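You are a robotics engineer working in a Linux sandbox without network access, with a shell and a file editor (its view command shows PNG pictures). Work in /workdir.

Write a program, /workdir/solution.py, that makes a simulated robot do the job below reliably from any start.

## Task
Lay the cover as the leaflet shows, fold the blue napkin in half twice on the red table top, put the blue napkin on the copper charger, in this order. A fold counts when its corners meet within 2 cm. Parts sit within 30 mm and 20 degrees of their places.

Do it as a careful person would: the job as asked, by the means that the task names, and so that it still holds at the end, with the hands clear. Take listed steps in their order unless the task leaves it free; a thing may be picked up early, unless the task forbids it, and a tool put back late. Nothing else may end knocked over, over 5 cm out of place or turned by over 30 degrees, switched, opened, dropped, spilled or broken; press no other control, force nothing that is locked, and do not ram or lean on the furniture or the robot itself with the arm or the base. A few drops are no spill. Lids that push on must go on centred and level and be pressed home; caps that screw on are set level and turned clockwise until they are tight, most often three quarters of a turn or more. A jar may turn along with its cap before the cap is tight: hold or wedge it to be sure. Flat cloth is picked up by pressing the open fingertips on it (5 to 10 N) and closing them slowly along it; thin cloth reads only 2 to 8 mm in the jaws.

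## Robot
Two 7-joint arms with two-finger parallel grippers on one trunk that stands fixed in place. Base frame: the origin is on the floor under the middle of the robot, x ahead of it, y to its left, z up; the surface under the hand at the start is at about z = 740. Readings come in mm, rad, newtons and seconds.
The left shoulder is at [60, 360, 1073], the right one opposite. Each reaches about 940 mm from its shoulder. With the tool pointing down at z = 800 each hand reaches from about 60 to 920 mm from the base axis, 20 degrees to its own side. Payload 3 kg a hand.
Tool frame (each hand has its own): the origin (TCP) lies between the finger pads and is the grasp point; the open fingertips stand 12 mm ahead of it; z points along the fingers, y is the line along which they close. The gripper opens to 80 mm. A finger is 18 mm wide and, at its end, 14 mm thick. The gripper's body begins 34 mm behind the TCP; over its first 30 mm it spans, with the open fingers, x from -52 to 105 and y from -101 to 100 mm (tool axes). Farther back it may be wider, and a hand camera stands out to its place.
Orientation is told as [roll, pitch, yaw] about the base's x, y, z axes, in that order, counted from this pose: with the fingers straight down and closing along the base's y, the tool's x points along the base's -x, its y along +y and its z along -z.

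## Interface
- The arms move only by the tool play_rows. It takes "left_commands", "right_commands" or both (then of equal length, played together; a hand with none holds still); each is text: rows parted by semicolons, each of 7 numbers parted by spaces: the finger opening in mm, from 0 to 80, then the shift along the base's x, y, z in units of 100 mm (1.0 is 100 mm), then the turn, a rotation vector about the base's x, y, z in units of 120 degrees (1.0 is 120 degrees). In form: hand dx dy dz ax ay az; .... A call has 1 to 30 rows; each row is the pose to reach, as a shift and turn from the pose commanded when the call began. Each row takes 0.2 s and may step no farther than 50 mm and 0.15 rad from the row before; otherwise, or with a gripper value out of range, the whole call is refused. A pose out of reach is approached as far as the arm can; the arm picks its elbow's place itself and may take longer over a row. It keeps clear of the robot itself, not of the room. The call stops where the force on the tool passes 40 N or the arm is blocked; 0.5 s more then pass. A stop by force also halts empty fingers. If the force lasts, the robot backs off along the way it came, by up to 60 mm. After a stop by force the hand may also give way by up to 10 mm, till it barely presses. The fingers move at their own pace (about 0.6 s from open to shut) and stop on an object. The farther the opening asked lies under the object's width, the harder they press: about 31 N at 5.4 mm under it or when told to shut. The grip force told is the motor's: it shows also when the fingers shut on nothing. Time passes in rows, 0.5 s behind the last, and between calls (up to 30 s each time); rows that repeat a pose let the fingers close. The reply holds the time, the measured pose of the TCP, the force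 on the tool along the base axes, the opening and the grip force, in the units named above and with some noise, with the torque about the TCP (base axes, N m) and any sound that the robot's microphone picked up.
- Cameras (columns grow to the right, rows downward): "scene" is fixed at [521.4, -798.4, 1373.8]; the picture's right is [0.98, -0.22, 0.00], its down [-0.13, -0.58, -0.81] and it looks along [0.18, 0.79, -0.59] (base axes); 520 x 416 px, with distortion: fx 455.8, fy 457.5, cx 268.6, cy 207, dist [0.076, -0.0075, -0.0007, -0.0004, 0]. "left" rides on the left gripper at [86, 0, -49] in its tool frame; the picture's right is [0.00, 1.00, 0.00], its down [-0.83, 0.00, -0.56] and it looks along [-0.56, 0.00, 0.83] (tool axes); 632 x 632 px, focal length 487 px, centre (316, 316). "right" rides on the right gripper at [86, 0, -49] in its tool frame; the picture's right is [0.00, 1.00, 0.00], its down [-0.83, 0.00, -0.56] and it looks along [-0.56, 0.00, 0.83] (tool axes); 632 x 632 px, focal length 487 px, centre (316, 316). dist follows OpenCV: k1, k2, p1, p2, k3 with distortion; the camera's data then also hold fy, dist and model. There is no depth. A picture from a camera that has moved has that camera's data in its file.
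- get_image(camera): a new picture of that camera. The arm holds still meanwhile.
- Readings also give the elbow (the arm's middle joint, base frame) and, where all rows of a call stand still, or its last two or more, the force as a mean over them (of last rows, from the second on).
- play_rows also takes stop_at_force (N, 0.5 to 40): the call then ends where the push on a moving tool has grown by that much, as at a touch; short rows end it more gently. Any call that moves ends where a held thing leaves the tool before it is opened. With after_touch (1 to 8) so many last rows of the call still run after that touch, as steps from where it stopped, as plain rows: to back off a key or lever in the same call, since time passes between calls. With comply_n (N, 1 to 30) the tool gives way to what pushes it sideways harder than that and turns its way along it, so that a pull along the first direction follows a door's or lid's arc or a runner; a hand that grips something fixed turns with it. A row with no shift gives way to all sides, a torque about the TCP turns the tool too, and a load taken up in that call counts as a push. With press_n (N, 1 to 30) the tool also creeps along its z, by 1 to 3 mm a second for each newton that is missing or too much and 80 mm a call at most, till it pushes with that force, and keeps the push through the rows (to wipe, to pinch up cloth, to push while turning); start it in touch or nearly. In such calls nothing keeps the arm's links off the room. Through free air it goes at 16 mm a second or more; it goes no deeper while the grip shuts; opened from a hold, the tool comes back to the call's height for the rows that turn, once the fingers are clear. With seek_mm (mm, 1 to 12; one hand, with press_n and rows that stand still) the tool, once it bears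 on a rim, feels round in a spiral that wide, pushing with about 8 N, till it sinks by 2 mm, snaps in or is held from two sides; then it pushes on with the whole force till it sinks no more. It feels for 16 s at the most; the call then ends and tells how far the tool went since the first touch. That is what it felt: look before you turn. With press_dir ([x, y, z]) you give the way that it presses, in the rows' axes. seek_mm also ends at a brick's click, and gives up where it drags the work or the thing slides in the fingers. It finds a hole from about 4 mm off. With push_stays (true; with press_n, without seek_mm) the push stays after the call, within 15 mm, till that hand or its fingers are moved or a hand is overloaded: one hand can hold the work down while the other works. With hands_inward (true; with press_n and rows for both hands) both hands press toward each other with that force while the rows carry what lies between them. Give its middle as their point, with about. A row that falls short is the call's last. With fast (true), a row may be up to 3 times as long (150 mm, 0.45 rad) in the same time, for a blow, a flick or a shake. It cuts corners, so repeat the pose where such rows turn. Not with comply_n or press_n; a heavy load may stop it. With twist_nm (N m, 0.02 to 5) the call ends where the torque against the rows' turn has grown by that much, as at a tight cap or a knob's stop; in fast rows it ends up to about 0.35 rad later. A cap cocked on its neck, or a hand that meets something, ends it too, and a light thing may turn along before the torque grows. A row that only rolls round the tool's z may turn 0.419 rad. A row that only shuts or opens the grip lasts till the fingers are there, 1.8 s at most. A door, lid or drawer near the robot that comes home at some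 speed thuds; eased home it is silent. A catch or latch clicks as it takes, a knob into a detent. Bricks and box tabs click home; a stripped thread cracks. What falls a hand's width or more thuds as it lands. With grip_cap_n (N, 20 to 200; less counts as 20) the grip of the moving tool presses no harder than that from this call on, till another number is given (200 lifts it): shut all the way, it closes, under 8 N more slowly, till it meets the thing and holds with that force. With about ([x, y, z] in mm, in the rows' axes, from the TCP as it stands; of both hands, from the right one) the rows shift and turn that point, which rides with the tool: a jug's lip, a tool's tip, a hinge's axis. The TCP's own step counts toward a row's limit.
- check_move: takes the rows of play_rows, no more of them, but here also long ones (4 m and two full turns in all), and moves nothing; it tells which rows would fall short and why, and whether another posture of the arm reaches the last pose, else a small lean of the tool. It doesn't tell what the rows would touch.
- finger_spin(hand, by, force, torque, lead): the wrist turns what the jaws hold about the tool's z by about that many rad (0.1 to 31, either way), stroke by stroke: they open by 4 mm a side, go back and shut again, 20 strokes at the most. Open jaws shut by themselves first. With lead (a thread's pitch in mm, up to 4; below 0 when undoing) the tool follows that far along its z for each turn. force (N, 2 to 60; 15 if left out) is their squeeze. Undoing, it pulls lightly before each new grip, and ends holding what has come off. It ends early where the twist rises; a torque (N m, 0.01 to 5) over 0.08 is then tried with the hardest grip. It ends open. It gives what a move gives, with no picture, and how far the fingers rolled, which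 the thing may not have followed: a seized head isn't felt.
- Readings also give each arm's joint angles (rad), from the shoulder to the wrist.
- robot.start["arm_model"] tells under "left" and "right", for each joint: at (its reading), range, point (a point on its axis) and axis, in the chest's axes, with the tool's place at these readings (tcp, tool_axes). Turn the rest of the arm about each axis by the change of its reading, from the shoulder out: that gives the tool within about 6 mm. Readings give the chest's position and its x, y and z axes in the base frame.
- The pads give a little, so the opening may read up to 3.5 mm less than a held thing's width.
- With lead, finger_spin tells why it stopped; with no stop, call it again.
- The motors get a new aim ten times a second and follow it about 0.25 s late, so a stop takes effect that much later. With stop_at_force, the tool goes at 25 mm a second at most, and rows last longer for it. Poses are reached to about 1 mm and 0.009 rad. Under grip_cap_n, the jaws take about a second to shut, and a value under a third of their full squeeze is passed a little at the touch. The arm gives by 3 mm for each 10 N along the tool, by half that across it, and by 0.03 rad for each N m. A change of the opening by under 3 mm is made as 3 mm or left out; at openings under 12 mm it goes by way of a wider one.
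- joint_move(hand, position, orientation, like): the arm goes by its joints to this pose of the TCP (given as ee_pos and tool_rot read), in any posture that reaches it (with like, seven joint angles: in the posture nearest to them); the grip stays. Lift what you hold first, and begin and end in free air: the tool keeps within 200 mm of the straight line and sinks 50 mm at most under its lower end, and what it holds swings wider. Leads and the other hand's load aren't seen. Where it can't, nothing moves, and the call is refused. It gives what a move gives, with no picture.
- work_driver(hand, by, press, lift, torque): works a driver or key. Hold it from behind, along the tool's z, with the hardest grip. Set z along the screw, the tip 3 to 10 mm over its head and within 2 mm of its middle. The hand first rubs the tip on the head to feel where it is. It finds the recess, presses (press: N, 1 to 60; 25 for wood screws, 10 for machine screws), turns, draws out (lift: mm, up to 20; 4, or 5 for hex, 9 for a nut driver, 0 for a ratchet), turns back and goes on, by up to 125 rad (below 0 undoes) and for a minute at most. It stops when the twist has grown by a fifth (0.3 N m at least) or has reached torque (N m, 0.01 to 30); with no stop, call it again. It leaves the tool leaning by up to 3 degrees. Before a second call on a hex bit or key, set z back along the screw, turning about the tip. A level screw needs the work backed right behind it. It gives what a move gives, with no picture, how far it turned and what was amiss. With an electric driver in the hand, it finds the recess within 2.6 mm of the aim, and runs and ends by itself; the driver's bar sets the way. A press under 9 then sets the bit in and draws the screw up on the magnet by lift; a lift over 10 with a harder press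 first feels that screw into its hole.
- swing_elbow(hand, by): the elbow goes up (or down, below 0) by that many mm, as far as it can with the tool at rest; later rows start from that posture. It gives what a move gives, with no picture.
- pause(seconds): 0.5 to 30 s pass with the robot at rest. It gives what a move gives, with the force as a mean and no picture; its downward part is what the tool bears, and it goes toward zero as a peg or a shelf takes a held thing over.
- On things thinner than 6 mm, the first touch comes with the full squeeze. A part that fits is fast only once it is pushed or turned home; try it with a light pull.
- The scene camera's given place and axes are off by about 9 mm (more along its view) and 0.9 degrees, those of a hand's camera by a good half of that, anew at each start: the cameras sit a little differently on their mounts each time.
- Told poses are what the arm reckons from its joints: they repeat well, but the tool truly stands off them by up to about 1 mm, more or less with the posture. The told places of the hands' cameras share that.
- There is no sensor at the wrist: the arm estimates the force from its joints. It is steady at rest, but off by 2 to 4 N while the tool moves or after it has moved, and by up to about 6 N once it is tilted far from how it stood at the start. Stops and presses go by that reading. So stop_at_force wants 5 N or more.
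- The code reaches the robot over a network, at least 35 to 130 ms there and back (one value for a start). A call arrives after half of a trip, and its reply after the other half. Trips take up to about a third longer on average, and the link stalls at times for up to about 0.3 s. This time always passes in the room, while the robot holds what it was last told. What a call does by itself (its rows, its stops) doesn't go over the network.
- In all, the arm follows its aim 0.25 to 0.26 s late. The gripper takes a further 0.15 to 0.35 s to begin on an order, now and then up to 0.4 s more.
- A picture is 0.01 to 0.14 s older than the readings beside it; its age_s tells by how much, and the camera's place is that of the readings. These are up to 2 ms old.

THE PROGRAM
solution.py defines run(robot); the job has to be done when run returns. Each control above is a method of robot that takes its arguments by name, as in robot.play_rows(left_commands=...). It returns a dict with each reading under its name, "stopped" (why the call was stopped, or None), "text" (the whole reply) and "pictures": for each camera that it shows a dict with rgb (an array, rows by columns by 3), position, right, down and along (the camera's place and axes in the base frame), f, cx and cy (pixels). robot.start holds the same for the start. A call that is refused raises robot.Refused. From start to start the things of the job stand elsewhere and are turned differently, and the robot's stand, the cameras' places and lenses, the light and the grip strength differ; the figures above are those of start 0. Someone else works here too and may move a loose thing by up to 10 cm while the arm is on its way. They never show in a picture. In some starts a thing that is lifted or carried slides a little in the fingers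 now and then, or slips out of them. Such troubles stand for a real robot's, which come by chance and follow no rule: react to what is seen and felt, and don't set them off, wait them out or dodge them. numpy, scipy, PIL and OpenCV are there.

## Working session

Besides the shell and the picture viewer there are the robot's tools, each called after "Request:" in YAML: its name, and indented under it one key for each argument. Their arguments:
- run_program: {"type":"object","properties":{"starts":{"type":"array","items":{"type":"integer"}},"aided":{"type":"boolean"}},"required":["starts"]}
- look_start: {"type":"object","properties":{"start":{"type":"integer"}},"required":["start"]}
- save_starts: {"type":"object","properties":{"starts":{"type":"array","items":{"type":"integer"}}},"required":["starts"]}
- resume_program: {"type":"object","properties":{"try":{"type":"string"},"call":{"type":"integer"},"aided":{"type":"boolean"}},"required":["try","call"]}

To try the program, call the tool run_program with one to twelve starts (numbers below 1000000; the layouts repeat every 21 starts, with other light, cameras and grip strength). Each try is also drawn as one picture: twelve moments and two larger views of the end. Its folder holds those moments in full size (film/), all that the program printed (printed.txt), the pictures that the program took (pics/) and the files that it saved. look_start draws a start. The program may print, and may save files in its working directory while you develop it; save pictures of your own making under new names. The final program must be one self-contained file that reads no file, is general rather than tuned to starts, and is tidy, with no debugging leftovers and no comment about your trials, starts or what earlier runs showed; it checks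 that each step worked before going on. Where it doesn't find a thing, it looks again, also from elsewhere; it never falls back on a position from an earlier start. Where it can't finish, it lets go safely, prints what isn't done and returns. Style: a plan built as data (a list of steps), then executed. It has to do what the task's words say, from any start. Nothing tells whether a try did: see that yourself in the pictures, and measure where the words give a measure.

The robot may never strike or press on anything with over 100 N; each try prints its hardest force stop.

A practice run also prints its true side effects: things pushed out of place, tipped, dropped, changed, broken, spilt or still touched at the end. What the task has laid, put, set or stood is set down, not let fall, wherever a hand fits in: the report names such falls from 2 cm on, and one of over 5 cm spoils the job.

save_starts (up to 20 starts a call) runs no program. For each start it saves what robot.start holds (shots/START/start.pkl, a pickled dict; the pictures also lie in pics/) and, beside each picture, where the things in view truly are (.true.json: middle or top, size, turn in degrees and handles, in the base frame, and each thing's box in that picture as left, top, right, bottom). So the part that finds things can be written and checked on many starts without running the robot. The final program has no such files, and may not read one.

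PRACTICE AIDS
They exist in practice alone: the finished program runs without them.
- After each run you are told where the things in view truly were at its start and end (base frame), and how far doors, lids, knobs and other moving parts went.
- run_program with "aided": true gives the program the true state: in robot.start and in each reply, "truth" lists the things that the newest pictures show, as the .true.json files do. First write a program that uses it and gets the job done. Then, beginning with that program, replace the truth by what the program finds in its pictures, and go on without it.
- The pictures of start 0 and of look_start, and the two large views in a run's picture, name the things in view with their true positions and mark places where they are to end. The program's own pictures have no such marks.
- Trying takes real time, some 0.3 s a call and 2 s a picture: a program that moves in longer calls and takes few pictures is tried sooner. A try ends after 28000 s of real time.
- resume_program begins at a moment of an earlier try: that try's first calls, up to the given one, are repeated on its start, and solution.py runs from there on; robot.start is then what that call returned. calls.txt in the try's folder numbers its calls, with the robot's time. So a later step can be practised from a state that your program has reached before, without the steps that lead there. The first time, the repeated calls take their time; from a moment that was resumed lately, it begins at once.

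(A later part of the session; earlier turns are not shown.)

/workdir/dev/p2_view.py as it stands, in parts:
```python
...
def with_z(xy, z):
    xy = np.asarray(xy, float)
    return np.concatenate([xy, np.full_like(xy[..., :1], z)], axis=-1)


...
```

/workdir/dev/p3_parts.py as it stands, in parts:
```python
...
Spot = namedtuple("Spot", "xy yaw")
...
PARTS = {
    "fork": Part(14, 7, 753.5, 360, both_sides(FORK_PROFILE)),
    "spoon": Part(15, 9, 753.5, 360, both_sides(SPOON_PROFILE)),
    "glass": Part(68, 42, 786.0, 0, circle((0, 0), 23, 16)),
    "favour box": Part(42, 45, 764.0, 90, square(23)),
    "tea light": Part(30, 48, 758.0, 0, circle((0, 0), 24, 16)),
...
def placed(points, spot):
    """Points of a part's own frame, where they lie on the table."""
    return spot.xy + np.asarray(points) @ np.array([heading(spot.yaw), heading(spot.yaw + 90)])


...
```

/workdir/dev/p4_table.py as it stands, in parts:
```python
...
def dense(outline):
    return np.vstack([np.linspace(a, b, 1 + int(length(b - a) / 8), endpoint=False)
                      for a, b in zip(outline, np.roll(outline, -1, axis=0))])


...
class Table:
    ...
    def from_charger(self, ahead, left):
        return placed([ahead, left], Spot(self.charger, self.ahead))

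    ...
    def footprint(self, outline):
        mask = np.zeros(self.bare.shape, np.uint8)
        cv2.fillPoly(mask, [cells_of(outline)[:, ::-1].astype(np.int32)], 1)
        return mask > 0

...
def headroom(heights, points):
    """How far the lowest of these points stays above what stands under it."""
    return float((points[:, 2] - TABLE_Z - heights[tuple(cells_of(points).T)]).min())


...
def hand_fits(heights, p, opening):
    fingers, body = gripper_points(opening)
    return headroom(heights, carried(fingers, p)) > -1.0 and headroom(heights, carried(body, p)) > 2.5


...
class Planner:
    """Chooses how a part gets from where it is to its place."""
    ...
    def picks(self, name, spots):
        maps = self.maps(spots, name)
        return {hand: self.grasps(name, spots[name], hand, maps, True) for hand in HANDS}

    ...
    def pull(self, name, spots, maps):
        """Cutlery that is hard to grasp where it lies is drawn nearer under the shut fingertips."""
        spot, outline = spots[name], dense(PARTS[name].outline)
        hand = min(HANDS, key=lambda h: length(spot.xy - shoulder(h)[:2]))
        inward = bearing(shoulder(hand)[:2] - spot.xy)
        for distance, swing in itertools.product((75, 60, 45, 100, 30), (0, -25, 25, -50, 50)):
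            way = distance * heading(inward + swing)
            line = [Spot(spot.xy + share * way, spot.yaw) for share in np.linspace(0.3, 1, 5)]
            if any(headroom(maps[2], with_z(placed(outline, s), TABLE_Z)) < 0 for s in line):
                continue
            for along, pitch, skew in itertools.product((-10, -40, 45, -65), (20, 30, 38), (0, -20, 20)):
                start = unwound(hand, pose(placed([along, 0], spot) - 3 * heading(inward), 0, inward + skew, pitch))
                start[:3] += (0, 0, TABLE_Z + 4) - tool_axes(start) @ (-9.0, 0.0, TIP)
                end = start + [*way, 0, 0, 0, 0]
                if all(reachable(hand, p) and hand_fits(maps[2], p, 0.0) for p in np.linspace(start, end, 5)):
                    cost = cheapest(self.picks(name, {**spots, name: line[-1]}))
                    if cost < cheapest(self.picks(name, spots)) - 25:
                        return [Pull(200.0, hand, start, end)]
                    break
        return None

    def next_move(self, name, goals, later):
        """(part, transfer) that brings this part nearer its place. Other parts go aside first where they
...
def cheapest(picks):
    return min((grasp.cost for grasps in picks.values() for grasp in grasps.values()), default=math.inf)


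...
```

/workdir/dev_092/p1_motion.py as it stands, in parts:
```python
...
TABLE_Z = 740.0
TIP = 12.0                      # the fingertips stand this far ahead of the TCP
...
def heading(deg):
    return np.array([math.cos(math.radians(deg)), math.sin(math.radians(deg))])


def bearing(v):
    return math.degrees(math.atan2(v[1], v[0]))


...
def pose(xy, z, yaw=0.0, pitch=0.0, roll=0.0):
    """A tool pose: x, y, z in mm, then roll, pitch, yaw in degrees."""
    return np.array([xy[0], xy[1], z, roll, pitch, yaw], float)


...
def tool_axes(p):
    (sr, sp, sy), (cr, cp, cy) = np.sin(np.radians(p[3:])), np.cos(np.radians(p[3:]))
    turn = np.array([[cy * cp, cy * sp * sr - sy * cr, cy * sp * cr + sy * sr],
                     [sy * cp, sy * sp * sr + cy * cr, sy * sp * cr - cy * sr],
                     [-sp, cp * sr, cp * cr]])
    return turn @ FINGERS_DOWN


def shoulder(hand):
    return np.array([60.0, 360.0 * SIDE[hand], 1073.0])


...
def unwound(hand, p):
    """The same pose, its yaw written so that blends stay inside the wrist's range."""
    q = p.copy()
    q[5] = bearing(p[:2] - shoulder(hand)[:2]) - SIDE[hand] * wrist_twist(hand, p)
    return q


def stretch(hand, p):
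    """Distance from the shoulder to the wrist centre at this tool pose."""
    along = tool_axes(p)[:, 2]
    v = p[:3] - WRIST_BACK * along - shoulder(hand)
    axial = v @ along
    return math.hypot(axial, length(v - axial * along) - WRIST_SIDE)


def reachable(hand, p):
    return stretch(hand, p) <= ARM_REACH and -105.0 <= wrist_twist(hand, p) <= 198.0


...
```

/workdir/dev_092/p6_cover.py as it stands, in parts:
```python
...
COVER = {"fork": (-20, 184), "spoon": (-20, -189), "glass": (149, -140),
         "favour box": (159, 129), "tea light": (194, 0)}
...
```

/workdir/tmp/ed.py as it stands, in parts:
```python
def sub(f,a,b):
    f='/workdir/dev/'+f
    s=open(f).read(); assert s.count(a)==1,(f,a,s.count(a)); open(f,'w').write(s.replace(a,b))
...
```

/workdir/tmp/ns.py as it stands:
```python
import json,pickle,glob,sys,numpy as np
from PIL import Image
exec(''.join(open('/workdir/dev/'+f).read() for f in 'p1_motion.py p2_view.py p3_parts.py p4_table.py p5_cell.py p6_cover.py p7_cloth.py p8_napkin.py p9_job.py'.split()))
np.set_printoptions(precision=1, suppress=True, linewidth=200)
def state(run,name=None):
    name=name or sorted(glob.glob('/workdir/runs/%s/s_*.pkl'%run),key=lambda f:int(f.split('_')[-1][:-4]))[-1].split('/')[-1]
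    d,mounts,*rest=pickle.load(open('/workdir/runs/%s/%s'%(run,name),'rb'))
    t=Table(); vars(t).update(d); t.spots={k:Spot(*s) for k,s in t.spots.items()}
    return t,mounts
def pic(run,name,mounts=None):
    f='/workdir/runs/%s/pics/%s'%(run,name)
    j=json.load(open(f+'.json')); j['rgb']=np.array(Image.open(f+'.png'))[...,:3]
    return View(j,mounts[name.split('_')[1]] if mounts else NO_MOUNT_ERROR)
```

```bash
cd /workdir; cat tmp/t11.py; echo ----; cat tmp/t13.py; echo ----; cat tmp/t2.py; echo; cat runs/093_start8016/log.txt | head -80
```

```text
exec(open('/workdir/tmp/ns.py').read())
class W(Workplace):
    def __init__(s,t,m): s.table,s.mounts=t,m
run='092_start8008'; t,m=state(run,'s_216.pkl'); w=W(t,m)
print(t.spots)
for names in (['167_left','169_left','171_left','173_left'],['177_right'],['179_right'],['181_right'],['185_left','187_left','189_left','191_left']):
    vs=[pic(run,n,m) for n in names]
    print([w.take_stock(v) for v in vs])
    f=fit_round(vs,'glass',t,True); print(names,f, f and f.xy+34*heading(f.yaw))
    if f:
        for tr in itertools.islice(Planner(t).rightings('glass',f),3): print(tr.hand,tr.pick.pose,tr.place.pose)
run='092_start8009'; t,m=state(run,'s_151.pkl'); w=W(t,m)
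for n in ['166_right','168_right','185_right','187_right','190_right','192_right']:
    print(n,w.take_stock(pic(run,n,m)),t.spots.get('tea light'))
----
exec(open('/workdir/tmp/ns.py').read())
class W(Workplace):
    def __init__(s,t,m): s.table,s.mounts=t,m
run='093_start8016'; t,m=state(run,'s_160.pkl'); w=W(t,m)
for n in ['106_left','111_right','119_right','121_right']:
    v=pic(run,n,m); print(n,[(k,np.rint(s.xy),round(s.yaw),round(float(sh),2)) for k in ('fork','spoon') for s,sh in [match_pattern(v,k)]])
t.spots.pop('glass')
out=[]
for names in (['211_left','213_left','215_left','217_left'],['364_left','366_left','368_left','370_left'],['373_left','375_left','377_left'],['379_left','381_left','383_left','385_left']):
    vs=[pic(run,n,m) for n in names]
    for v in vs:
        print('   ', 'glass' in w.take_stock(v) and t.spots['glass'].xy, fit_round([v],'glass',t,True)); t.spots.pop('glass',None)
        im=np.clip(v.rgb,0,255).astype(np.uint8).copy()
        for o,xy in round_patches(v,'glass',t): cv2.polylines(im,[o.astype(np.int32)],True,(255,255,0),1)
        out.append(cv2.resize(im,(474,474)))
    f=fit_round(vs,'glass',t,True); print(names,f)
    if f:
        for tr in itertools.islice(Planner(t).rightings('glass',f),6): print(tr.hand,tr.pick.pose,tr.place.pose)
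out=out[:12]
Image.fromarray(np.vstack([np.hstack(out[i:i+4]) for i in range(0,len(out),4)])).save('/workdir/tmp/a.png')
----
exec(open('/workdir/tmp/ns.py').read())
t,m=state('087_start6203')
print(t.spots, t.charger)
P=Planner(t)
goals={name: Spot(t.from_charger(*at), t.ahead) for name, at in COVER.items()}
for n in t.spots: print(n,{h:len(g) for h,g in P.picks(n,t.spots).items()})
later=list(COVER)[1:]
for away in [*zip(later), *itertools.combinations(later, 2)]:
    r=P.route('fork', goals['fork'], {n: s for n, s in t.spots.items() if n not in away})
    print(away, bool(r))
for n in later: print(n, P.set_aside(n,goals))
S={'fork':t.spots['fork']}
maps=P.maps(S,'fork')
print({h:len(P.grasps('fork',goals['fork'],h,maps,False)) for h in HANDS})
H=maps[2]
im=np.dstack([np.clip(H*4,0,255),t.bare*100,t.cloth*255]).astype(np.uint8)
im[t.footprint(placed(PARTS['fork'].outline,goals['fork']))]+=np.uint8(90)
Image.fromarray(im[::-1,::-1][60:,100:620]).resize((1040,720),0).save('/workdir/tmp/h.png')

== 0 look the table over  call 0 T 0
== 1 lay the fork  call 41 T 62
  79 fork left c60 [822, 269, -93]->[630, 114, 0] lift [46, 46, 76, 84, 84, 84]
== 2 lay the spoon  call 58 T 104
  120 pull spoon Spot(xy=array([901., 374.]), yaw=np.float64(-90.24043503665666)) [908, 384, 758, 0, 20, -179] [833, 383, 758, 0, 20, -179]
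  146 spoon left c179 [824, 366, -65]->[630, -259, 0] lift [18, 18, 18, 48, 77, 86, 86, 41, 32, 32, 32, 32, 60]
   STOP 167.7 stopped in row 4 (left hand): the held thing left the tool; the commanded pose is now the measured one [] {'left': ([635, -186, 788, 0, -20, -8], [612, -259, 815, 0, -20, 0], [238, 97, 1150])}
moving the spoon: the left hand did not get there (stopped in row 4 (left hand): the held thing left the tool; the commanded pose is now the measured one)
  207 fork right c70 [665, -137, -1]->[630, 114, 0] lift [33, 31, 30, 32, 32]
  281 spoon right c87 [632, 117, 0]->[570, -280, -30] lift [86, 32, 32, 32, 32, 32, 32, 18]
  311 spoon right c85 [571, -276, -31]->[630, -259, 0] lift [18, 18, 18, 60]
moving the spoon: it is not in the fingers
  331 spoon right c84 [572, -374, -30]->[630, -259, 0] lift [18, 18, 18, 18, 18, 60]
== 3 lay the glass  call 160 T 355
  363 glass right c102 [745, 153, 0]->[799, -211, 0] lift [68, 68, 18, 18, 18, 53, 53, 18]
   STOP 375.0 stopped in row 4 (right hand): the held thing left the tool; the commanded pose is now the measured one [] {'right': ([745, 154, 856, 0, -25, 45], [745, 153, 854, 0, -25, 45], [338, -199, 1132])}
moving the glass: the right hand did not get there (stopped in row 4 (right hand): the held thing left the tool; the commanded pose is now the measured one)
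moving the glass: something is in the way at its place
moving the glass: something is in the way at its place
moving the glass: something is in the way at its place
moving the glass: something is in the way at its place
moving the glass: something is in the way at its place
moving the glass: something is in the way at its place
  835 glass right c207 [642, 244, 0]->[799, -211, 0] lift [46, 46, 52, 53, 53, 53, 53, 53, 53]
moving the glass: it is not in the fingers
  956 glass right c207 [642, 244, 0]->[799, -211, 0] lift [46, 46, 52, 53, 53, 53, 53, 53, 53]
moving the glass: it is not in the fingers
  1071 glass right c207 [641, 244, 0]->[799, -211, 0] lift [46, 46, 53, 53, 53, 53, 53, 53, 53]
moving the glass: it is not in the fingers
  1186 glass right c207 [642, 244, 0]->[799, -211, 0] lift [46, 46, 53, 53, 53, 53, 53, 53, 53]
moving the glass: it is not in the fingers
lay the glass: the glass is not to be seen
== 3 lay the glass  call 554 T 1387
  1526 glass right c207 [640, 244, 0]->[799, -211, 0] lift [46, 46, 53, 53, 53, 53, 53, 53, 53]
moving the glass: it is not in the fingers
lay the glass: the glass is not to be seen
== 3 lay the glass  call 696 T 1723
lay the glass: the glass is not to be seen
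== 3 lay the glass  call 792 T 1943
lay the glass: the glass is not to be seen
```

```bash
cd /workdir; cat runs/093_start8021/log.txt | head -40; ls runs/093_start8021 runs/093_start8021/pics | head -60; cat runs/093_start8021/printed.txt | head -40
```

```text
== 0 look the table over  call 0 T 0
== 1 lay the fork  call 39 T 55
  69 pull fork Spot(xy=array([921., 309.]), yaw=np.float64(-71.58728322594493)) [923, 319, 759, 0, 30, -183] [848, 323, 759, 0, 30, -183]
lay the fork: no way to bring the fork to its place
== 1 lay the fork  call 71 T 134
lay the fork: no way to bring the fork to its place
== 1 lay the fork  call 91 T 184
lay the fork: no way to bring the fork to its place
== 1 lay the fork  call 111 T 234
lay the fork: no way to bring the fork to its place
runs/093_start8021:
calls.txt
film
film.png
log.txt
pics
printed.txt
q.txt
s_0.pkl
s_111.pkl
s_39.pkl
s_71.pkl
s_91.pkl
solution.py

runs/093_start8021/pics:
000_left.json
000_left.png
000_right.json
000_right.png
000_scene.json
000_scene.png
001_right.json
001_right.png
004_right.json
004_right.png
006_right.json
006_right.png
009_right.json
009_right.png
011_right.json
011_right.png
013_right.json
013_right.png
016_right.json
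016_right.png
020_left.json
020_left.png
022_left.json
022_left.png
024_left.json
024_left.png
027_left.json
027_left.png
029_left.json
029_left.png
032_left.json
032_left.png
034_left.json
034_left.png
038_right.json
038_right.png
041_right.json
041_right.png
044_right.json
044_right.png
048_left.json
048_left.png
052_right.json
052_right.png
UNDONE ['1@134 no way to bring the fork to its place', '1@184 no way to bring the fork to its place', '1@234 no way to bring the fork to its place', '1@282 no way to bring the fork to its place']
```

```bash
cd /workdir; cat > tmp/t14.py <<'EOF'
exec(open('/workdir/tmp/ns.py').read())
t,m=state('093_start8021')
print(t.spots, t.charger)
P=Planner(t)
goals={name: Spot(t.from_charger(*at), t.ahead) for name, at in COVER.items()}
for n in t.spots: print(n,{h:len(g) for h,g in P.picks(n,t.spots).items()})
maps=P.maps(t.spots,'fork')
name='fork';spots=t.spots
spot, outline = spots[name], dense(PARTS[name].outline)
hand='left'
inward = bearing(shoulder(hand)[:2] - spot.xy)
for distance, swing in itertools.product((75, 60, 45, 100, 30), (0, -25, 25, -50, 50)):
    way = distance * heading(inward + swing)
    line = [Spot(spot.xy + share * way, spot.yaw) for share in np.linspace(0.3, 1, 5)]
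    hr=[headroom(maps[2], with_z(placed(outline, s), TABLE_Z)) for s in line]
    r=[]
    for along, pitch, skew in itertools.product((-10, -40, 45, -65), (20, 30, 38), (0,)):
        start = unwound(hand, pose(placed([along, 0], spot) - 3 * heading(inward), 0, inward + skew, pitch))
        start[:3] += (0, 0, TABLE_Z + 4) - tool_axes(start) @ (-9.0, 0.0, TIP)
        end = start + [*way, 0, 0, 0, 0]
        r.append('%d%d'%(reachable(hand,start),all(hand_fits(maps[2], p, 0.0) for p in np.linspace(start, end, 5))))
    print(distance,swing,np.array(hr),' '.join(r), cheapest(P.picks(name, {**spots, name: line[-1]})))
H=maps[2]
im=np.dstack([np.clip(H*4,0,255),t.bare*100,t.cloth*255]).astype(np.uint8)
im[t.footprint(placed(PARTS['fork'].outline,t.spots['fork']))]+=np.uint8(90)
Image.fromarray(im[::-1,::-1][60:,100:620]).resize((1040,720),0).save('/workdir/tmp/h.png')
EOF
python3 tmp/t14.py; ls runs/093_start8021/pics | grep png | sed -n 22,40p
```

```text
{'fork': Spot(xy=array([956.5, 241.4]), yaw=np.float64(-70.95000109780642)), 'spoon': Spot(xy=array([761.5, 304.2]), yaw=np.float64(-83.38493483710539)), 'glass': Spot(xy=array([732.6, 100.3]), yaw=0.0), 'tea light': Spot(xy=array([812.,  76.]), yaw=0.0), 'favour box': Spot(xy=array([ 808. , -432.7]), yaw=np.float64(-23.336989559253794))} [ 649.8 -169.8]
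fork {'left': 0, 'right': 0}
spoon {'left': 59, 'right': 0}
glass {'left': 13, 'right': 12}
tea light {'left': 0, 'right': 0}
favour box {'left': 0, 'right': 21}
75 0 [0. 0. 0. 0. 0.] 01 01 01 01 01 01 00 00 00 01 01 01 51.10260840712925
75 -25 [0. 0. 0. 0. 0.] 01 01 01 01 01 01 00 00 00 01 01 01 73.2486414463322
75 25 [0. 0. 0. 0. 0.] 01 01 01 01 01 01 00 00 00 01 01 01 59.15617255853311
75 -50 [0. 0. 0. 0. 0.] 01 01 01 01 01 01 00 00 00 01 01 01 131.78506488336754
75 50 [-64.3 -91.1 -96.5 -85.8 -69.7] 00 01 01 01 01 01 00 00 00 01 01 01 106.45603580021303
60 0 [0. 0. 0. 0. 0.] 01 01 01 01 01 01 00 00 00 01 01 01 78.85132411458224
60 -25 [0. 0. 0. 0. 0.] 01 01 01 01 01 01 00 00 00 01 01 01 103.9073542303054
60 25 [0. 0. 0. 0. 0.] 01 01 01 01 01 01 00 00 00 01 01 01 89.63202271430904
60 -50 [0. 0. 0. 0. 0.] 01 01 01 01 01 01 00 00 00 01 01 01 inf
60 50 [   0.   -80.4 -101.9 -101.9  -85.8] 00 01 01 01 01 01 00 00 00 01 01 01 133.79522110383022
45 0 [0. 0. 0. 0. 0.] 01 01 01 01 01 01 00 00 00 01 01 01 130.67210696339
45 -25 [0. 0. 0. 0. 0.] 01 01 01 01 01 01 00 00 00 01 01 01 133.83914719779096
45 25 [0. 0. 0. 0. 0.] 01 01 01 01 01 01 00 00 00 01 01 01 132.68081886724667
45 -50 [0. 0. 0. 0. 0.] 01 01 01 01 01 01 00 00 00 01 01 01 inf
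45 50 [  0.  -64.3 -75.1 -91.1 -96.5] 00 01 01 01 01 01 00 00 00 01 01 01 inf
100 0 [0. 0. 0. 0. 0.] 01 01 00 01 01 00 00 00 00 01 01 00 28.553879694259138
100 -25 [0. 0. 0. 0. 0.] 01 01 01 01 01 01 00 00 00 01 01 01 41.503071136836965
100 25 [0. 0. 0. 0. 0.] 01 01 01 01 01 00 00 00 00 01 01 00 36.50988503374594
100 -50 [0. 0. 0. 0. 0.] 01 01 01 01 01 01 00 00 00 01 01 01 88.83350932702065
100 50 [-75.1 -96.5 -85.8 -59.  -37.5] 00 00 00 01 01 01 00 00 00 01 01 01 61.25370292285592
30 0 [0. 0. 0. 0. 0.] 01 01 01 01 01 01 00 00 00 01 01 01 inf
30 -25 [0. 0. 0. 0. 0.] 01 01 01 01 01 01 00 00 00 01 01 01 inf
30 25 [0. 0. 0. 0. 0.] 01 01 01 01 01 01 00 00 00 01 01 01 inf
30 -50 [0. 0. 0. 0. 0.] 01 01 01 01 01 01 00 00 00 01 01 01 inf
30 50 [  0.    0.    0.  -64.3 -75.1] 00 01 01 01 01 01 00 00 00 01 01 01 inf
052_right.png
056_left.png
060_left.png
064_left.png
067_left.png
070_left.png
073_left.png
075_left.png
078_left.png
080_left.png
083_left.png
087_right.png
091_left.png
095_right.png
099_left.png
101_left.png
104_left.png
106_left.png
109_left.png
```

View /workdir/tmp/h.png

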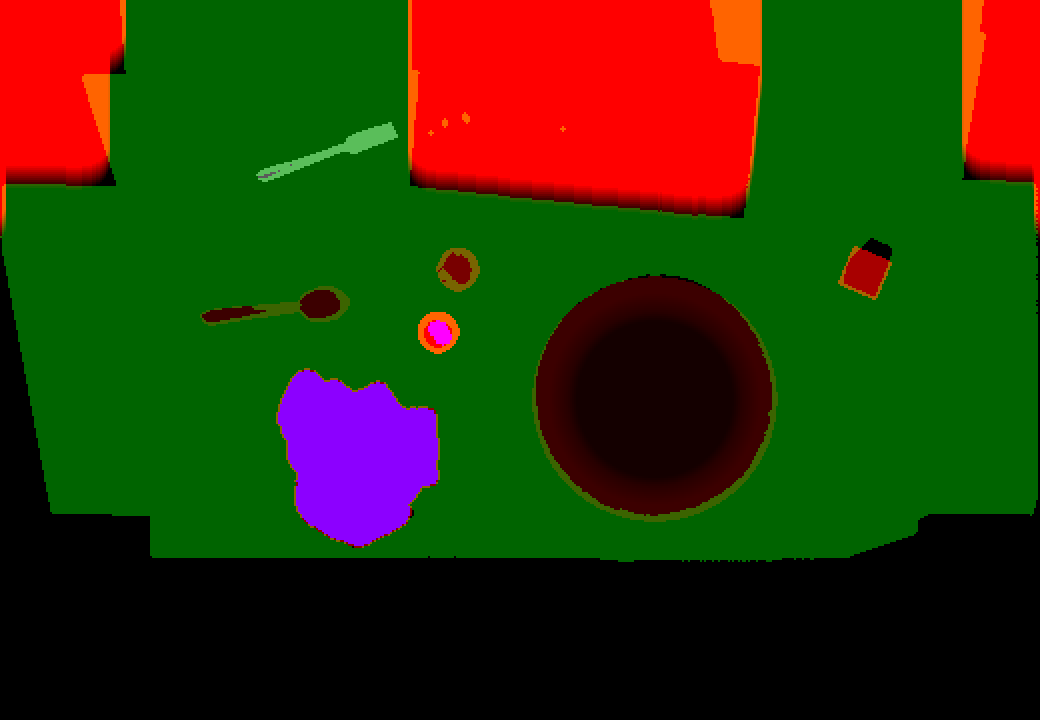

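```bash
cd /workdir; cat > tmp/e.py <<'EOF'
exec(open('tmp/ed.py').read())
sub('p4_table.py','itertools.product((-10, -40, 45, -65), (20, 30, 38), (0, -20, 20)):','itertools.product((20, 30, 38, 46, 54, 62), (-10, -40, 45, -65), (0, -20, 20)):')
sub('p4_table.py','for along, pitch, skew in itertools.product((20, 30, 38, 46','for pitch, along, skew in itertools.product((20, 30, 38, 46')
EOF
grep -n "itertools.product((-10, -40" dev/p4_table.py; cat >> tmp/t14.py <<'EOF'
print('----')
for x,y in ((956,241),(975,241),(990,260),(1000,300),(1020,330)):
  for pitch in (38,46,54,62):
    r=[]
    sp=Spot(np.array([x,y*1.0]),-71.)
    for along in (-10,-40,45,-65):
        start = unwound(hand, pose(placed([along, 0], sp) - 3 * heading(inward), 0, inward, pitch))
        start[:3] += (0, 0, TABLE_Z + 4) - tool_axes(start) @ (-9.0, 0.0, TIP)
        r.append((int(stretch(hand,start)),hand_fits(maps[2],start,0.0)))
    print(x,y,pitch,r)
EOF
python3 tmp/t14.py | sed -n '/----/,$p'
```

```text
292:            for along, pitch, skew in itertools.product((-10, -40, 45, -65), (20, 30, 38), (0, -20, 20)):
----
956 241 38 [(734, True), (722, True), (759, False), (712, True)]
956 241 46 [(728, True), (716, True), (752, False), (707, True)]
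956 241 54 [(728, False), (716, False), (752, False), (707, False)]
956 241 62 [(734, False), (722, False), (757, False), (712, False)]
975 241 38 [(752, True), (740, True), (777, False), (731, True)]
975 241 46 [(746, True), (734, True), (770, False), (725, True)]
975 241 54 [(746, False), (734, False), (769, False), (724, False)]
975 241 62 [(751, False), (739, False), (774, False), (729, False)]
990 260 38 [(765, True), (753, True), (788, False), (744, True)]
990 260 46 [(758, True), (747, True), (781, False), (738, True)]
990 260 54 [(758, False), (746, False), (780, False), (737, False)]
990 260 62 [(763, False), (751, False), (785, False), (742, False)]
1000 300 38 [(771, True), (761, True), (793, True), (753, True)]
1000 300 46 [(765, True), (755, True), (786, True), (747, True)]
1000 300 54 [(764, False), (754, False), (785, False), (745, False)]
1000 300 62 [(768, False), (757, False), (790, False), (749, False)]
1020 330 38 [(790, True), (780, True), (809, True), (773, True)]
1020 330 46 [(783, True), (773, True), (802, True), (766, True)]
1020 330 54 [(781, False), (772, False), (801, False), (765, False)]
1020 330 62 [(785, False), (775, False), (805, False), (767, False)]
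```

```bash
cd /workdir; cat > tmp/e.py <<'EOF'
exec(open('tmp/ed.py').read())
sub('p4_table.py','itertools.product((-10, -40, 45, -65), (20, 30, 38), (0, -20, 20)):','itertools.product((-10, -40, 45, -65, -80, 70), (20, 30, 38, 46), (0, -20, 20)):')
EOF
python3 tmp/e.py; cat > tmp/t15.py <<'EOF'
exec(open('/workdir/tmp/ns.py').read())
t,m=state('093_start8021')
P=Planner(t)
goals={name: Spot(t.from_charger(*at), t.ahead) for name, at in COVER.items()}
print(P.next_move('fork',goals,list(COVER)[1:]))
EOF
python3 tmp/t15.py; python3 tmp/t11.py; python3 tmp/t13.py; sed -n 1,400p runs/093_start8016/q.txt | sed -n 125,175p | cut -c1-220
```

```text
('fork', Pull(cost=200.0, hand='left', start=array([ 935.9,  302.7,  758.8,    0. ,   46. , -187.5]), end=array([ 861.5,  312.5,  758.8,    0. ,   46. , -187.5])))
{'fork': Spot(xy=array([632. , 115.4]), yaw=np.float64(-1.6509940832689551)), 'spoon': Spot(xy=array([ 630. , -263.6]), yaw=np.float64(-0.29251260115424316)), 'tea light': Spot(xy=array([733.9, 201. ]), yaw=0.0), 'favour box': Spot(xy=array([ 874.4, -310.7]), yaw=np.float64(41.00333243479753))}
[set(), {'tea light', 'fork'}, {'tea light'}, {'tea light'}]
['167_left', '169_left', '171_left', '173_left'] Spot(xy=array([491.6, 136.3]), yaw=np.float64(221.6013667422866)) [466.2 113.7]
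left [ 457.2  105.8  762.4    0.    44.  -138.4] [670.  -40.  791.8   0.  -40.   -3.3]
right [457.2 105.8 762.4   0.   44.  221.6] [630.  -40.  791.8   0.  -40.   59.3]
left [ 457.2  105.8  762.4    0.    38.  -138.4] [670.  -40.  793.4   0.  -40.   -3.3]
[{'tea light'}]
['177_right'] Spot(xy=array([491.4, 138.5]), yaw=np.float64(222.12313708340227)) [466.2 115.7]
left [ 457.3  107.6  762.4    0.    44.  -137.9] [670.  -40.  791.8   0.  -40.   -3.3]
right [457.3 107.6 762.4   0.   44.  222.1] [630.  -40.  791.8   0.  -40.   59.3]
left [ 457.3  107.6  762.4    0.    38.  -137.9] [670.  -40.  793.4   0.  -40.   -3.3]
[{'fork'}]
['179_right'] Spot(xy=array([490.7, 138.9]), yaw=np.float64(222.4501312989731)) [465.6 115.9]
left [ 456.7  107.8  762.4    0.    44.  -137.5] [670.  -40.  791.8   0.  -40.   -3.3]
right [456.7 107.8 762.4   0.   44.  222.5] [630.  -40.  791.8   0.  -40.   59.3]
left [ 456.7  107.8  762.4    0.    38.  -137.5] [670.  -40.  793.4   0.  -40.   -3.3]
[set()]
['181_right'] Spot(xy=array([491.5, 137.1]), yaw=np.float64(221.28062637004237)) [465.9 114.7]
left [ 456.9  106.8  762.4    0.    44.  -138.7] [670.  -40.  791.8   0.  -40.   -3.3]
right [456.9 106.8 762.4   0.   44.  221.3] [630.  -40.  791.8   0.  -40.   59.3]
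left [ 456.9  106.8  762.4    0.    38.  -138.7] [670.  -40.  793.4   0.  -40.   -3.3]
[set(), {'tea light', 'fork'}, {'tea light', 'glass'}, {'tea light'}]
['185_left', '187_left', '189_left', '191_left'] Spot(xy=array([491.7, 136.6]), yaw=np.float64(221.6339319729437)) [466.2 114.1]
left [ 457.3  106.1  762.4    0.    44.  -138.4] [670.  -40.  791.8   0.  -40.   -3.3]
right [457.3 106.1 762.4   0.   44.  221.6] [630.  -40.  791.8   0.  -40.   59.3]
left [ 457.3  106.1  762.4    0.    38.  -138.4] [670.  -40.  793.4   0.  -40.   -3.3]
166_right {'spoon', 'favour box', 'glass', 'fork'} None
168_right {'favour box'} None
185_right {'spoon', 'favour box', 'glass', 'fork'} None
187_right {'spoon', 'glass'} None
190_right {'spoon', 'glass'} None
192_right {'spoon'} None
106_left [('fork', array([ 654., -142.]), 0, 0.6), ('spoon', array([ 673., -145.]), -3, 0.87)]
111_right [('fork', array([ 666., -137.]), -1, 0.89), ('spoon', array([ 665., -136.]), 0, 0.66)]
119_right [('fork', array([ 666., -139.]), -1, 0.71), ('spoon', array([ 667., -140.]), -2, 0.84)]
121_right [('fork', array([ 665., -137.]), -1, 0.89), ('spoon', array([ 664., -137.]), 0, 0.67)]
    False Spot(xy=array([737.2, 192. ]), yaw=np.float64(98.17338209686339))
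    False Spot(xy=array([736.4, 194.7]), yaw=np.float64(98.79265133788823))
    False Spot(xy=array([735.6, 190.1]), yaw=np.float64(98.52646555863559))
    False Spot(xy=array([732.7, 193.2]), yaw=np.float64(97.60391907109795))
['211_left', '213_left', '215_left', '217_left'] Spot(xy=array([736.4, 194.7]), yaw=np.float64(98.79265133788823))
left [729.4 240.1 762.4   0.  -20.  -81.2] [ 730.   240.   787.4    0.    62.  -190.2]
left [729.4 240.1 762.4   0.  -12.  -81.2] [ 730.   240.   788.4    0.    66.  -190.2]
    [688.9 254.5] Spot(xy=array([721.5, 241.9]), yaw=np.float64(156.59804755117182))
    False Spot(xy=array([718.9, 243. ]), yaw=np.float64(156.10375580125017))
    [702.  268.1] Spot(xy=array([718.9, 238.7]), yaw=np.float64(155.31571692444652))
    False None
['364_left', '366_left', '368_left', '370_left'] Spot(xy=array([721.5, 241.9]), yaw=np.float64(156.59804755117182))
    [689.5 251.6] Spot(xy=array([721.3, 240.6]), yaw=np.float64(156.30370249198577))
    [686.1 255.8] Spot(xy=array([721. , 241.1]), yaw=np.float64(156.47456745625283))
    False Spot(xy=array([722.7, 238.8]), yaw=np.float64(156.68206984784896))
['373_left', '375_left', '377_left'] Spot(xy=array([721.3, 240.6]), yaw=np.float64(156.30370249198577))
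    False None
    False None
    [672.  257.8] Spot(xy=array([720.2, 239.6]), yaw=np.float64(155.90073749917178))
    False None
['379_left', '381_left', '383_left', '385_left'] Spot(xy=array([720.2, 239.6]), yaw=np.float64(155.90073749917178))
183 416 ([729, 240, 763, 0, -20, -82], [-0.5, 1.0, 0.7, 1.7, -0.3, 0.6, -1.2]) ([430, -430, 1050, 0, 0, 0], [-0.2, -0.5, 0.0, 2.6, 0.0, 1.0, -0.2]) 
184 418 ([729, 240, 762, 0, -20, -82], [-0.5, 1.0, 0.7, 1.7, -0.3, 0.6, -1.2]) ([430, -430, 1050, 0, 0, 0], [-0.2, -0.5, 0.0, 2.6, 0.0, 1.0, -0.2]) 
185 419 ([729, 240, 844, 0, -20, -81], [-0.5, 0.8, 0.7, 1.8, -0.3, 0.7, -1.2]) ([430, -430, 1050, 0, 0, 0], [-0.2, -0.5, 0.0, 2.6, 0.0, 1.0, -0.2]) 
186 426 ([730, 237, 869, -1, 62, -191], [-0.7, 0.9, 0.9, 2.0, -2.8, 0.5, -0.9]) ([430, -430, 1050, 0, 0, 0], [-0.2, -0.5, 0.0, 2.6, 0.0, 1.0, -0.2]) 
187 429 ([730, 240, 836, -1, 62, -191], [-1.0, 1.4, 1.2, 2.0, -2.9, 0.7, -1.5]) ([430, -430, 1050, 0, 0, 0], [-0.2, -0.5, 0.0, 2.6, 0.0, 1.0, -0.2]) fell short
188 430 ([731, 240, 832, -1, 61, -191], [-1.0, 1.4, 1.2, 2.0, -2.9, 0.7, -1.6]) ([430, -430, 1050, 0, 0, 0], [-0.2, -0.5, 0.0, 2.6, 0.0, 1.0, -0.2]) fell short
189 436 ([730, 240, 845, 0, -20, -81], [-0.9, 1.4, 1.4, 1.7, -1.2, 1.1, -0.7]) ([430, -430, 1050, 0, 0, 0], [-0.2, -0.5, 0.0, 2.6, 0.0, 1.0, -0.2]) 
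190 439 ([729, 240, 785, 0, -20, -81], [-0.9, 1.5, 1.2, 1.6, -1.2, 1.0, -0.8]) ([430, -430, 1050, 0, 0, 0], [-0.2, -0.5, 0.0, 2.6, 0.0, 1.0, -0.2]) 
191 440 ([729, 241, 785, 0, -20, -81], [-0.9, 1.5, 1.2, 1.6, -1.2, 1.0, -0.8]) ([430, -430, 1050, 0, 0, 0], [-0.2, -0.5, 0.0, 2.6, 0.0, 1.0, -0.2]) 
192 441 ([729, 241, 851, 0, -20, -81], [-0.9, 1.4, 1.3, 1.7, -1.2, 1.0, -0.8]) ([430, -430, 1050, 0, 0, 0], [-0.2, -0.5, 0.0, 2.6, 0.0, 1.0, -0.2]) 
193 445 ([675, 246, 1030, 0, 15, -6], [-0.7, 0.9, 1.3, 1.5, -0.7, 1.7, 0.5]) ([430, -430, 1050, 0, 0, 0], [-0.2, -0.5, 0.0, 2.6, 0.0, 1.0, -0.2]) 
195 448 ([714, 188, 1029, 0, 15, 74], [-0.7, 0.8, 1.2, 1.6, -0.5, 1.2, 1.8]) ([430, -430, 1050, 0, 0, 0], [-0.2, -0.5, 0.0, 2.6, 0.0, 1.0, -0.2]) 
197 453 ([725, 294, 1030, 0, 15, -86], [-0.7, 0.9, 1.4, 1.5, -1.1, 1.6, -0.8]) ([430, -430, 1050, 0, 0, 0], [-0.2, -0.5, 0.0, 2.6, 0.0, 1.0, -0.2]) 
199 457 ([783, 235, 1029, 0, 15, -186], [-0.8, 1.2, 1.5, 1.5, -1.3, 1.3, -2.5]) ([430, -430, 1050, 0, 0, 0], [-0.2, -0.5, 0.0, 2.6, 0.0, 1.0, -0.2]) 
201 468 ([731, 259, 828, 0, -20, -84], [-0.9, 1.4, 1.3, 1.7, -1.1, 1.0, -0.9]) ([430, -430, 1050, 0, 0, 0], [-0.2, -0.5, 0.0, 2.6, 0.0, 1.0, -0.2]) 
202 471 ([731, 260, 763, 0, -20, -84], [-0.9, 1.5, 1.2, 1.6, -1.2, 0.9, -0.9]) ([430, -430, 1050, 0, 0, 0], [-0.2, -0.5, 0.0, 2.6, 0.0, 1.0, -0.2]) 
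203 473 ([731, 260, 763, 0, -20, -84], [-0.9, 1.5, 1.2, 1.6, -1.2, 0.9, -0.9]) ([430, -430, 1050, 0, 0, 0], [-0.2, -0.5, 0.0, 2.6, 0.0, 1.0, -0.2]) 
204 474 ([731, 260, 853, 0, -20, -84], [-0.9, 1.3, 1.3, 1.7, -1.1, 1.0, -0.9]) ([430, -430, 1050, 0, 0, 0], [-0.2, -0.5, 0.0, 2.6, 0.0, 1.0, -0.2]) 
205 480 ([729, 261, 879, 1, 62, -188], [-1.0, 1.1, 1.1, 2.0, -2.8, 0.6, -1.3]) ([430, -430, 1050, 0, 0, 0], [-0.2, -0.5, 0.0, 2.6, 0.0, 1.0, -0.2]) 
206 482 ([730, 261, 841, 1, 62, -188], [-1.1, 1.4, 1.2, 2.0, -2.9, 0.7, -1.5]) ([430, -430, 1050, 0, 0, 0], [-0.2, -0.5, 0.0, 2.6, 0.0, 1.0, -0.2]) fell short
207 483 ([731, 261, 837, 0, 62, -188], [-1.1, 1.5, 1.2, 2.0, -2.9, 0.7, -1.6]) ([430, -430, 1050, 0, 0, 0], [-0.2, -0.5, 0.0, 2.6, 0.0, 1.0, -0.2]) fell short
208 489 ([731, 260, 854, 0, -20, -84], [-0.9, 1.4, 1.4, 1.7, -1.2, 1.1, -0.9]) ([430, -430, 1050, 0, 0, 0], [-0.2, -0.5, 0.0, 2.6, 0.0, 1.0, -0.2]) 
209 492 ([731, 260, 785, 0, -20, -85], [-0.9, 1.5, 1.2, 1.6, -1.2, 1.0, -0.9]) ([430, -430, 1050, 0, 0, 0], [-0.2, -0.5, 0.0, 2.6, 0.0, 1.0, -0.2]) 
210 494 ([731, 260, 785, 0, -20, -85], [-0.9, 1.5, 1.2, 1.6, -1.2, 1.0, -0.9]) ([430, -430, 1050, 0, 0, 0], [-0.2, -0.5, 0.0, 2.6, 0.0, 1.0, -0.2]) 
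211 495 ([731, 260, 851, 0, -20, -85], [-0.9, 1.4, 1.3, 1.7, -1.1, 1.1, -0.9]) ([430, -430, 1050, 0, 0, 0], [-0.2, -0.5, 0.0, 2.6, 0.0, 1.0, -0.2]) 
212 499 ([676, 264, 1029, 0, 15, -5], [-0.7, 0.9, 1.3, 1.5, -0.7, 1.6, 0.5]) ([430, -430, 1050, 0, 0, 0], [-0.2, -0.5, 0.0, 2.6, 0.0, 1.0, -0.2]) 
214 502 ([717, 208, 1030, 0, 15, 75], [-0.7, 0.8, 1.1, 1.6, -0.5, 1.2, 1.8]) ([430, -430, 1050, 0, 0, 0], [-0.2, -0.5, 0.0, 2.6, 0.0, 1.0, -0.2]) 
216 507 ([726, 314, 1029, 0, 15, -85], [-0.8, 0.9, 1.4, 1.5, -1.1, 1.6, -0.9]) ([430, -430, 1050, 0, 0, 0], [-0.2, -0.5, 0.0, 2.6, 0.0, 1.0, -0.2]) 
218 512 ([785, 255, 1029, 0, 15, -185], [-0.8, 1.2, 1.5, 1.5, -1.3, 1.3, -2.5]) ([430, -430, 1050, 0, 0, 0], [-0.2, -0.5, 0.0, 2.6, 0.0, 1.0, -0.2]) 
220 522 ([732, 258, 828, 0, -20, -83], [-0.9, 1.4, 1.3, 1.7, -1.1, 1.0, -0.9]) ([430, -430, 1050, 0, 0, 0], [-0.2, -0.5, 0.0, 2.6, 0.0, 1.0, -0.2]) 
221 525 ([732, 258, 762, 0, -20, -83], [-0.8, 1.5, 1.2, 1.6, -1.2, 0.9, -0.9]) ([430, -430, 1050, 0, 0, 0], [-0.2, -0.5, 0.0, 2.6, 0.0, 1.0, -0.2]) 
222 527 ([732, 258, 762, 0, -20, -83], [-0.8, 1.5, 1.2, 1.6, -1.2, 0.9, -0.9]) ([430, -430, 1050, 0, 0, 0], [-0.2, -0.5, 0.0, 2.6, 0.0, 1.0, -0.2]) 
223 529 ([732, 258, 847, 0, -20, -83], [-0.9, 1.4, 1.3, 1.7, -1.1, 1.0, -0.9]) ([430, -430, 1050, 0, 0, 0], [-0.2, -0.5, 0.0, 2.6, 0.0, 1.0, -0.2]) 
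224 534 ([730, 262, 872, 1, 62, -188], [-1.0, 1.1, 1.1, 2.0, -2.8, 0.6, -1.2]) ([430, -430, 1050, 0, 0, 0], [-0.2, -0.5, 0.0, 2.6, 0.0, 1.0, -0.2]) 
225 537 ([730, 260, 836, 0, 62, -188], [-1.1, 1.5, 1.2, 2.0, -2.9, 0.7, -1.6]) ([430, -430, 1050, 0, 0, 0], [-0.2, -0.5, 0.0, 2.6, 0.0, 1.0, -0.2]) fell short
226 539 ([731, 260, 829, 0, 61, -189], [-1.2, 1.7, 1.3, 2.0, -2.9, 0.8, -1.8]) ([430, -430, 1050, 0, 0, 0], [-0.2, -0.5, 0.0, 2.6, 0.0, 1.0, -0.2]) fell short
227 544 ([732, 258, 847, 0, -20, -83], [-0.9, 1.4, 1.4, 1.7, -1.2, 1.1, -0.8]) ([430, -430, 1050, 0, 0, 0], [-0.2, -0.5, 0.0, 2.6, 0.0, 1.0, -0.2]) 
228 548 ([732, 257, 785, 0, -20, -83], [-0.9, 1.5, 1.2, 1.6, -1.2, 1.0, -0.9]) ([430, -430, 1050, 0, 0, 0], [-0.2, -0.5, 0.0, 2.6, 0.0, 1.0, -0.2]) 
229 549 ([732, 257, 786, 0, -20, -83], [-0.9, 1.5, 1.2, 1.6, -1.2, 1.0, -0.9]) ([430, -430, 1050, 0, 0, 0], [-0.2, -0.5, 0.0, 2.6, 0.0, 1.0, -0.2]) 
230 550 ([731, 258, 851, 0, -20, -83], [-0.9, 1.4, 1.3, 1.7, -1.1, 1.1, -0.8]) ([430, -430, 1050, 0, 0, 0], [-0.2, -0.5, 0.0, 2.6, 0.0, 1.0, -0.2]) 
231 554 ([677, 263, 1030, 0, 15, -5], [-0.7, 0.9, 1.3, 1.5, -0.7, 1.6, 0.5]) ([430, -430, 1050, 0, 0, 0], [-0.2, -0.5, 0.0, 2.6, 0.0, 1.0, -0.2]) 
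233 558 ([717, 205, 1029, 0, 15, 75], [-0.7, 0.8, 1.1, 1.6, -0.5, 1.2, 1.8]) ([430, -430, 1050, 0, 0, 0], [-0.2, -0.5, 0.0, 2.6, 0.0, 1.0, -0.2]) 
235 563 ([727, 312, 1030, 0, 15, -85], [-0.8, 0.9, 1.3, 1.5, -1.1, 1.6, -0.9]) ([430, -430, 1050, 0, 0, 0], [-0.2, -0.5, 0.0, 2.6, 0.0, 1.0, -0.2]) 
237 567 ([786, 253, 1029, 0, 15, -185], [-0.8, 1.2, 1.5, 1.5, -1.3, 1.3, -2.5]) ([430, -430, 1050, 0, 0, 0], [-0.2, -0.5, 0.0, 2.6, 0.0, 1.0, -0.2]) 
239 578 ([732, 262, 827, 0, -20, -83], [-0.9, 1.4, 1.3, 1.7, -1.1, 1.0, -0.9]) ([430, -430, 1050, 0, 0, 0], [-0.2, -0.5, 0.0, 2.6, 0.0, 1.0, -0.2]) 
240 581 ([731, 262, 762, 0, -20, -83], [-0.9, 1.5, 1.2, 1.6, -1.2, 0.9, -0.9]) ([430, -430, 1050, 0, 0, 0], [-0.2, -0.5, 0.0, 2.6, 0.0, 1.0, -0.2]) 
241 583 ([731, 262, 762, 0, -20, -83], [-0.9, 1.5, 1.2, 1.6, -1.2, 0.9, -0.9]) ([430, -430, 1050, 0, 0, 0], [-0.2, -0.5, 0.0, 2.6, 0.0, 1.0, -0.2]) 
242 585 ([732, 262, 848, 0, -20, -83], [-0.9, 1.3, 1.3, 1.7, -1.1, 1.0, -0.9]) ([430, -430, 1050, 0, 0, 0], [-0.2, -0.5, 0.0, 2.6, 0.0, 1.0, -0.2]) 
243 590 ([729, 262, 872, 0, 62, -188], [-1.0, 1.1, 1.1, 2.0, -2.8, 0.6, -1.2]) ([430, -430, 1050, 0, 0, 0], [-0.2, -0.5, 0.0, 2.6, 0.0, 1.0, -0.2]) 
244 592 ([730, 262, 837, 0, 62, -189], [-1.1, 1.4, 1.2, 2.0, -2.9, 0.7, -1.6]) ([430, -430, 1050, 0, 0, 0], [-0.2, -0.5, 0.0, 2.6, 0.0, 1.0, -0.2]) fell short
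245 594 ([731, 262, 829, 0, 61, -188], [-1.2, 1.7, 1.3, 2.0, -2.9, 0.8, -1.8]) ([430, -430, 1050, 0, 0, 0], [-0.2, -0.5, 0.0, 2.6, 0.0, 1.0, -0.2]) fell short
```

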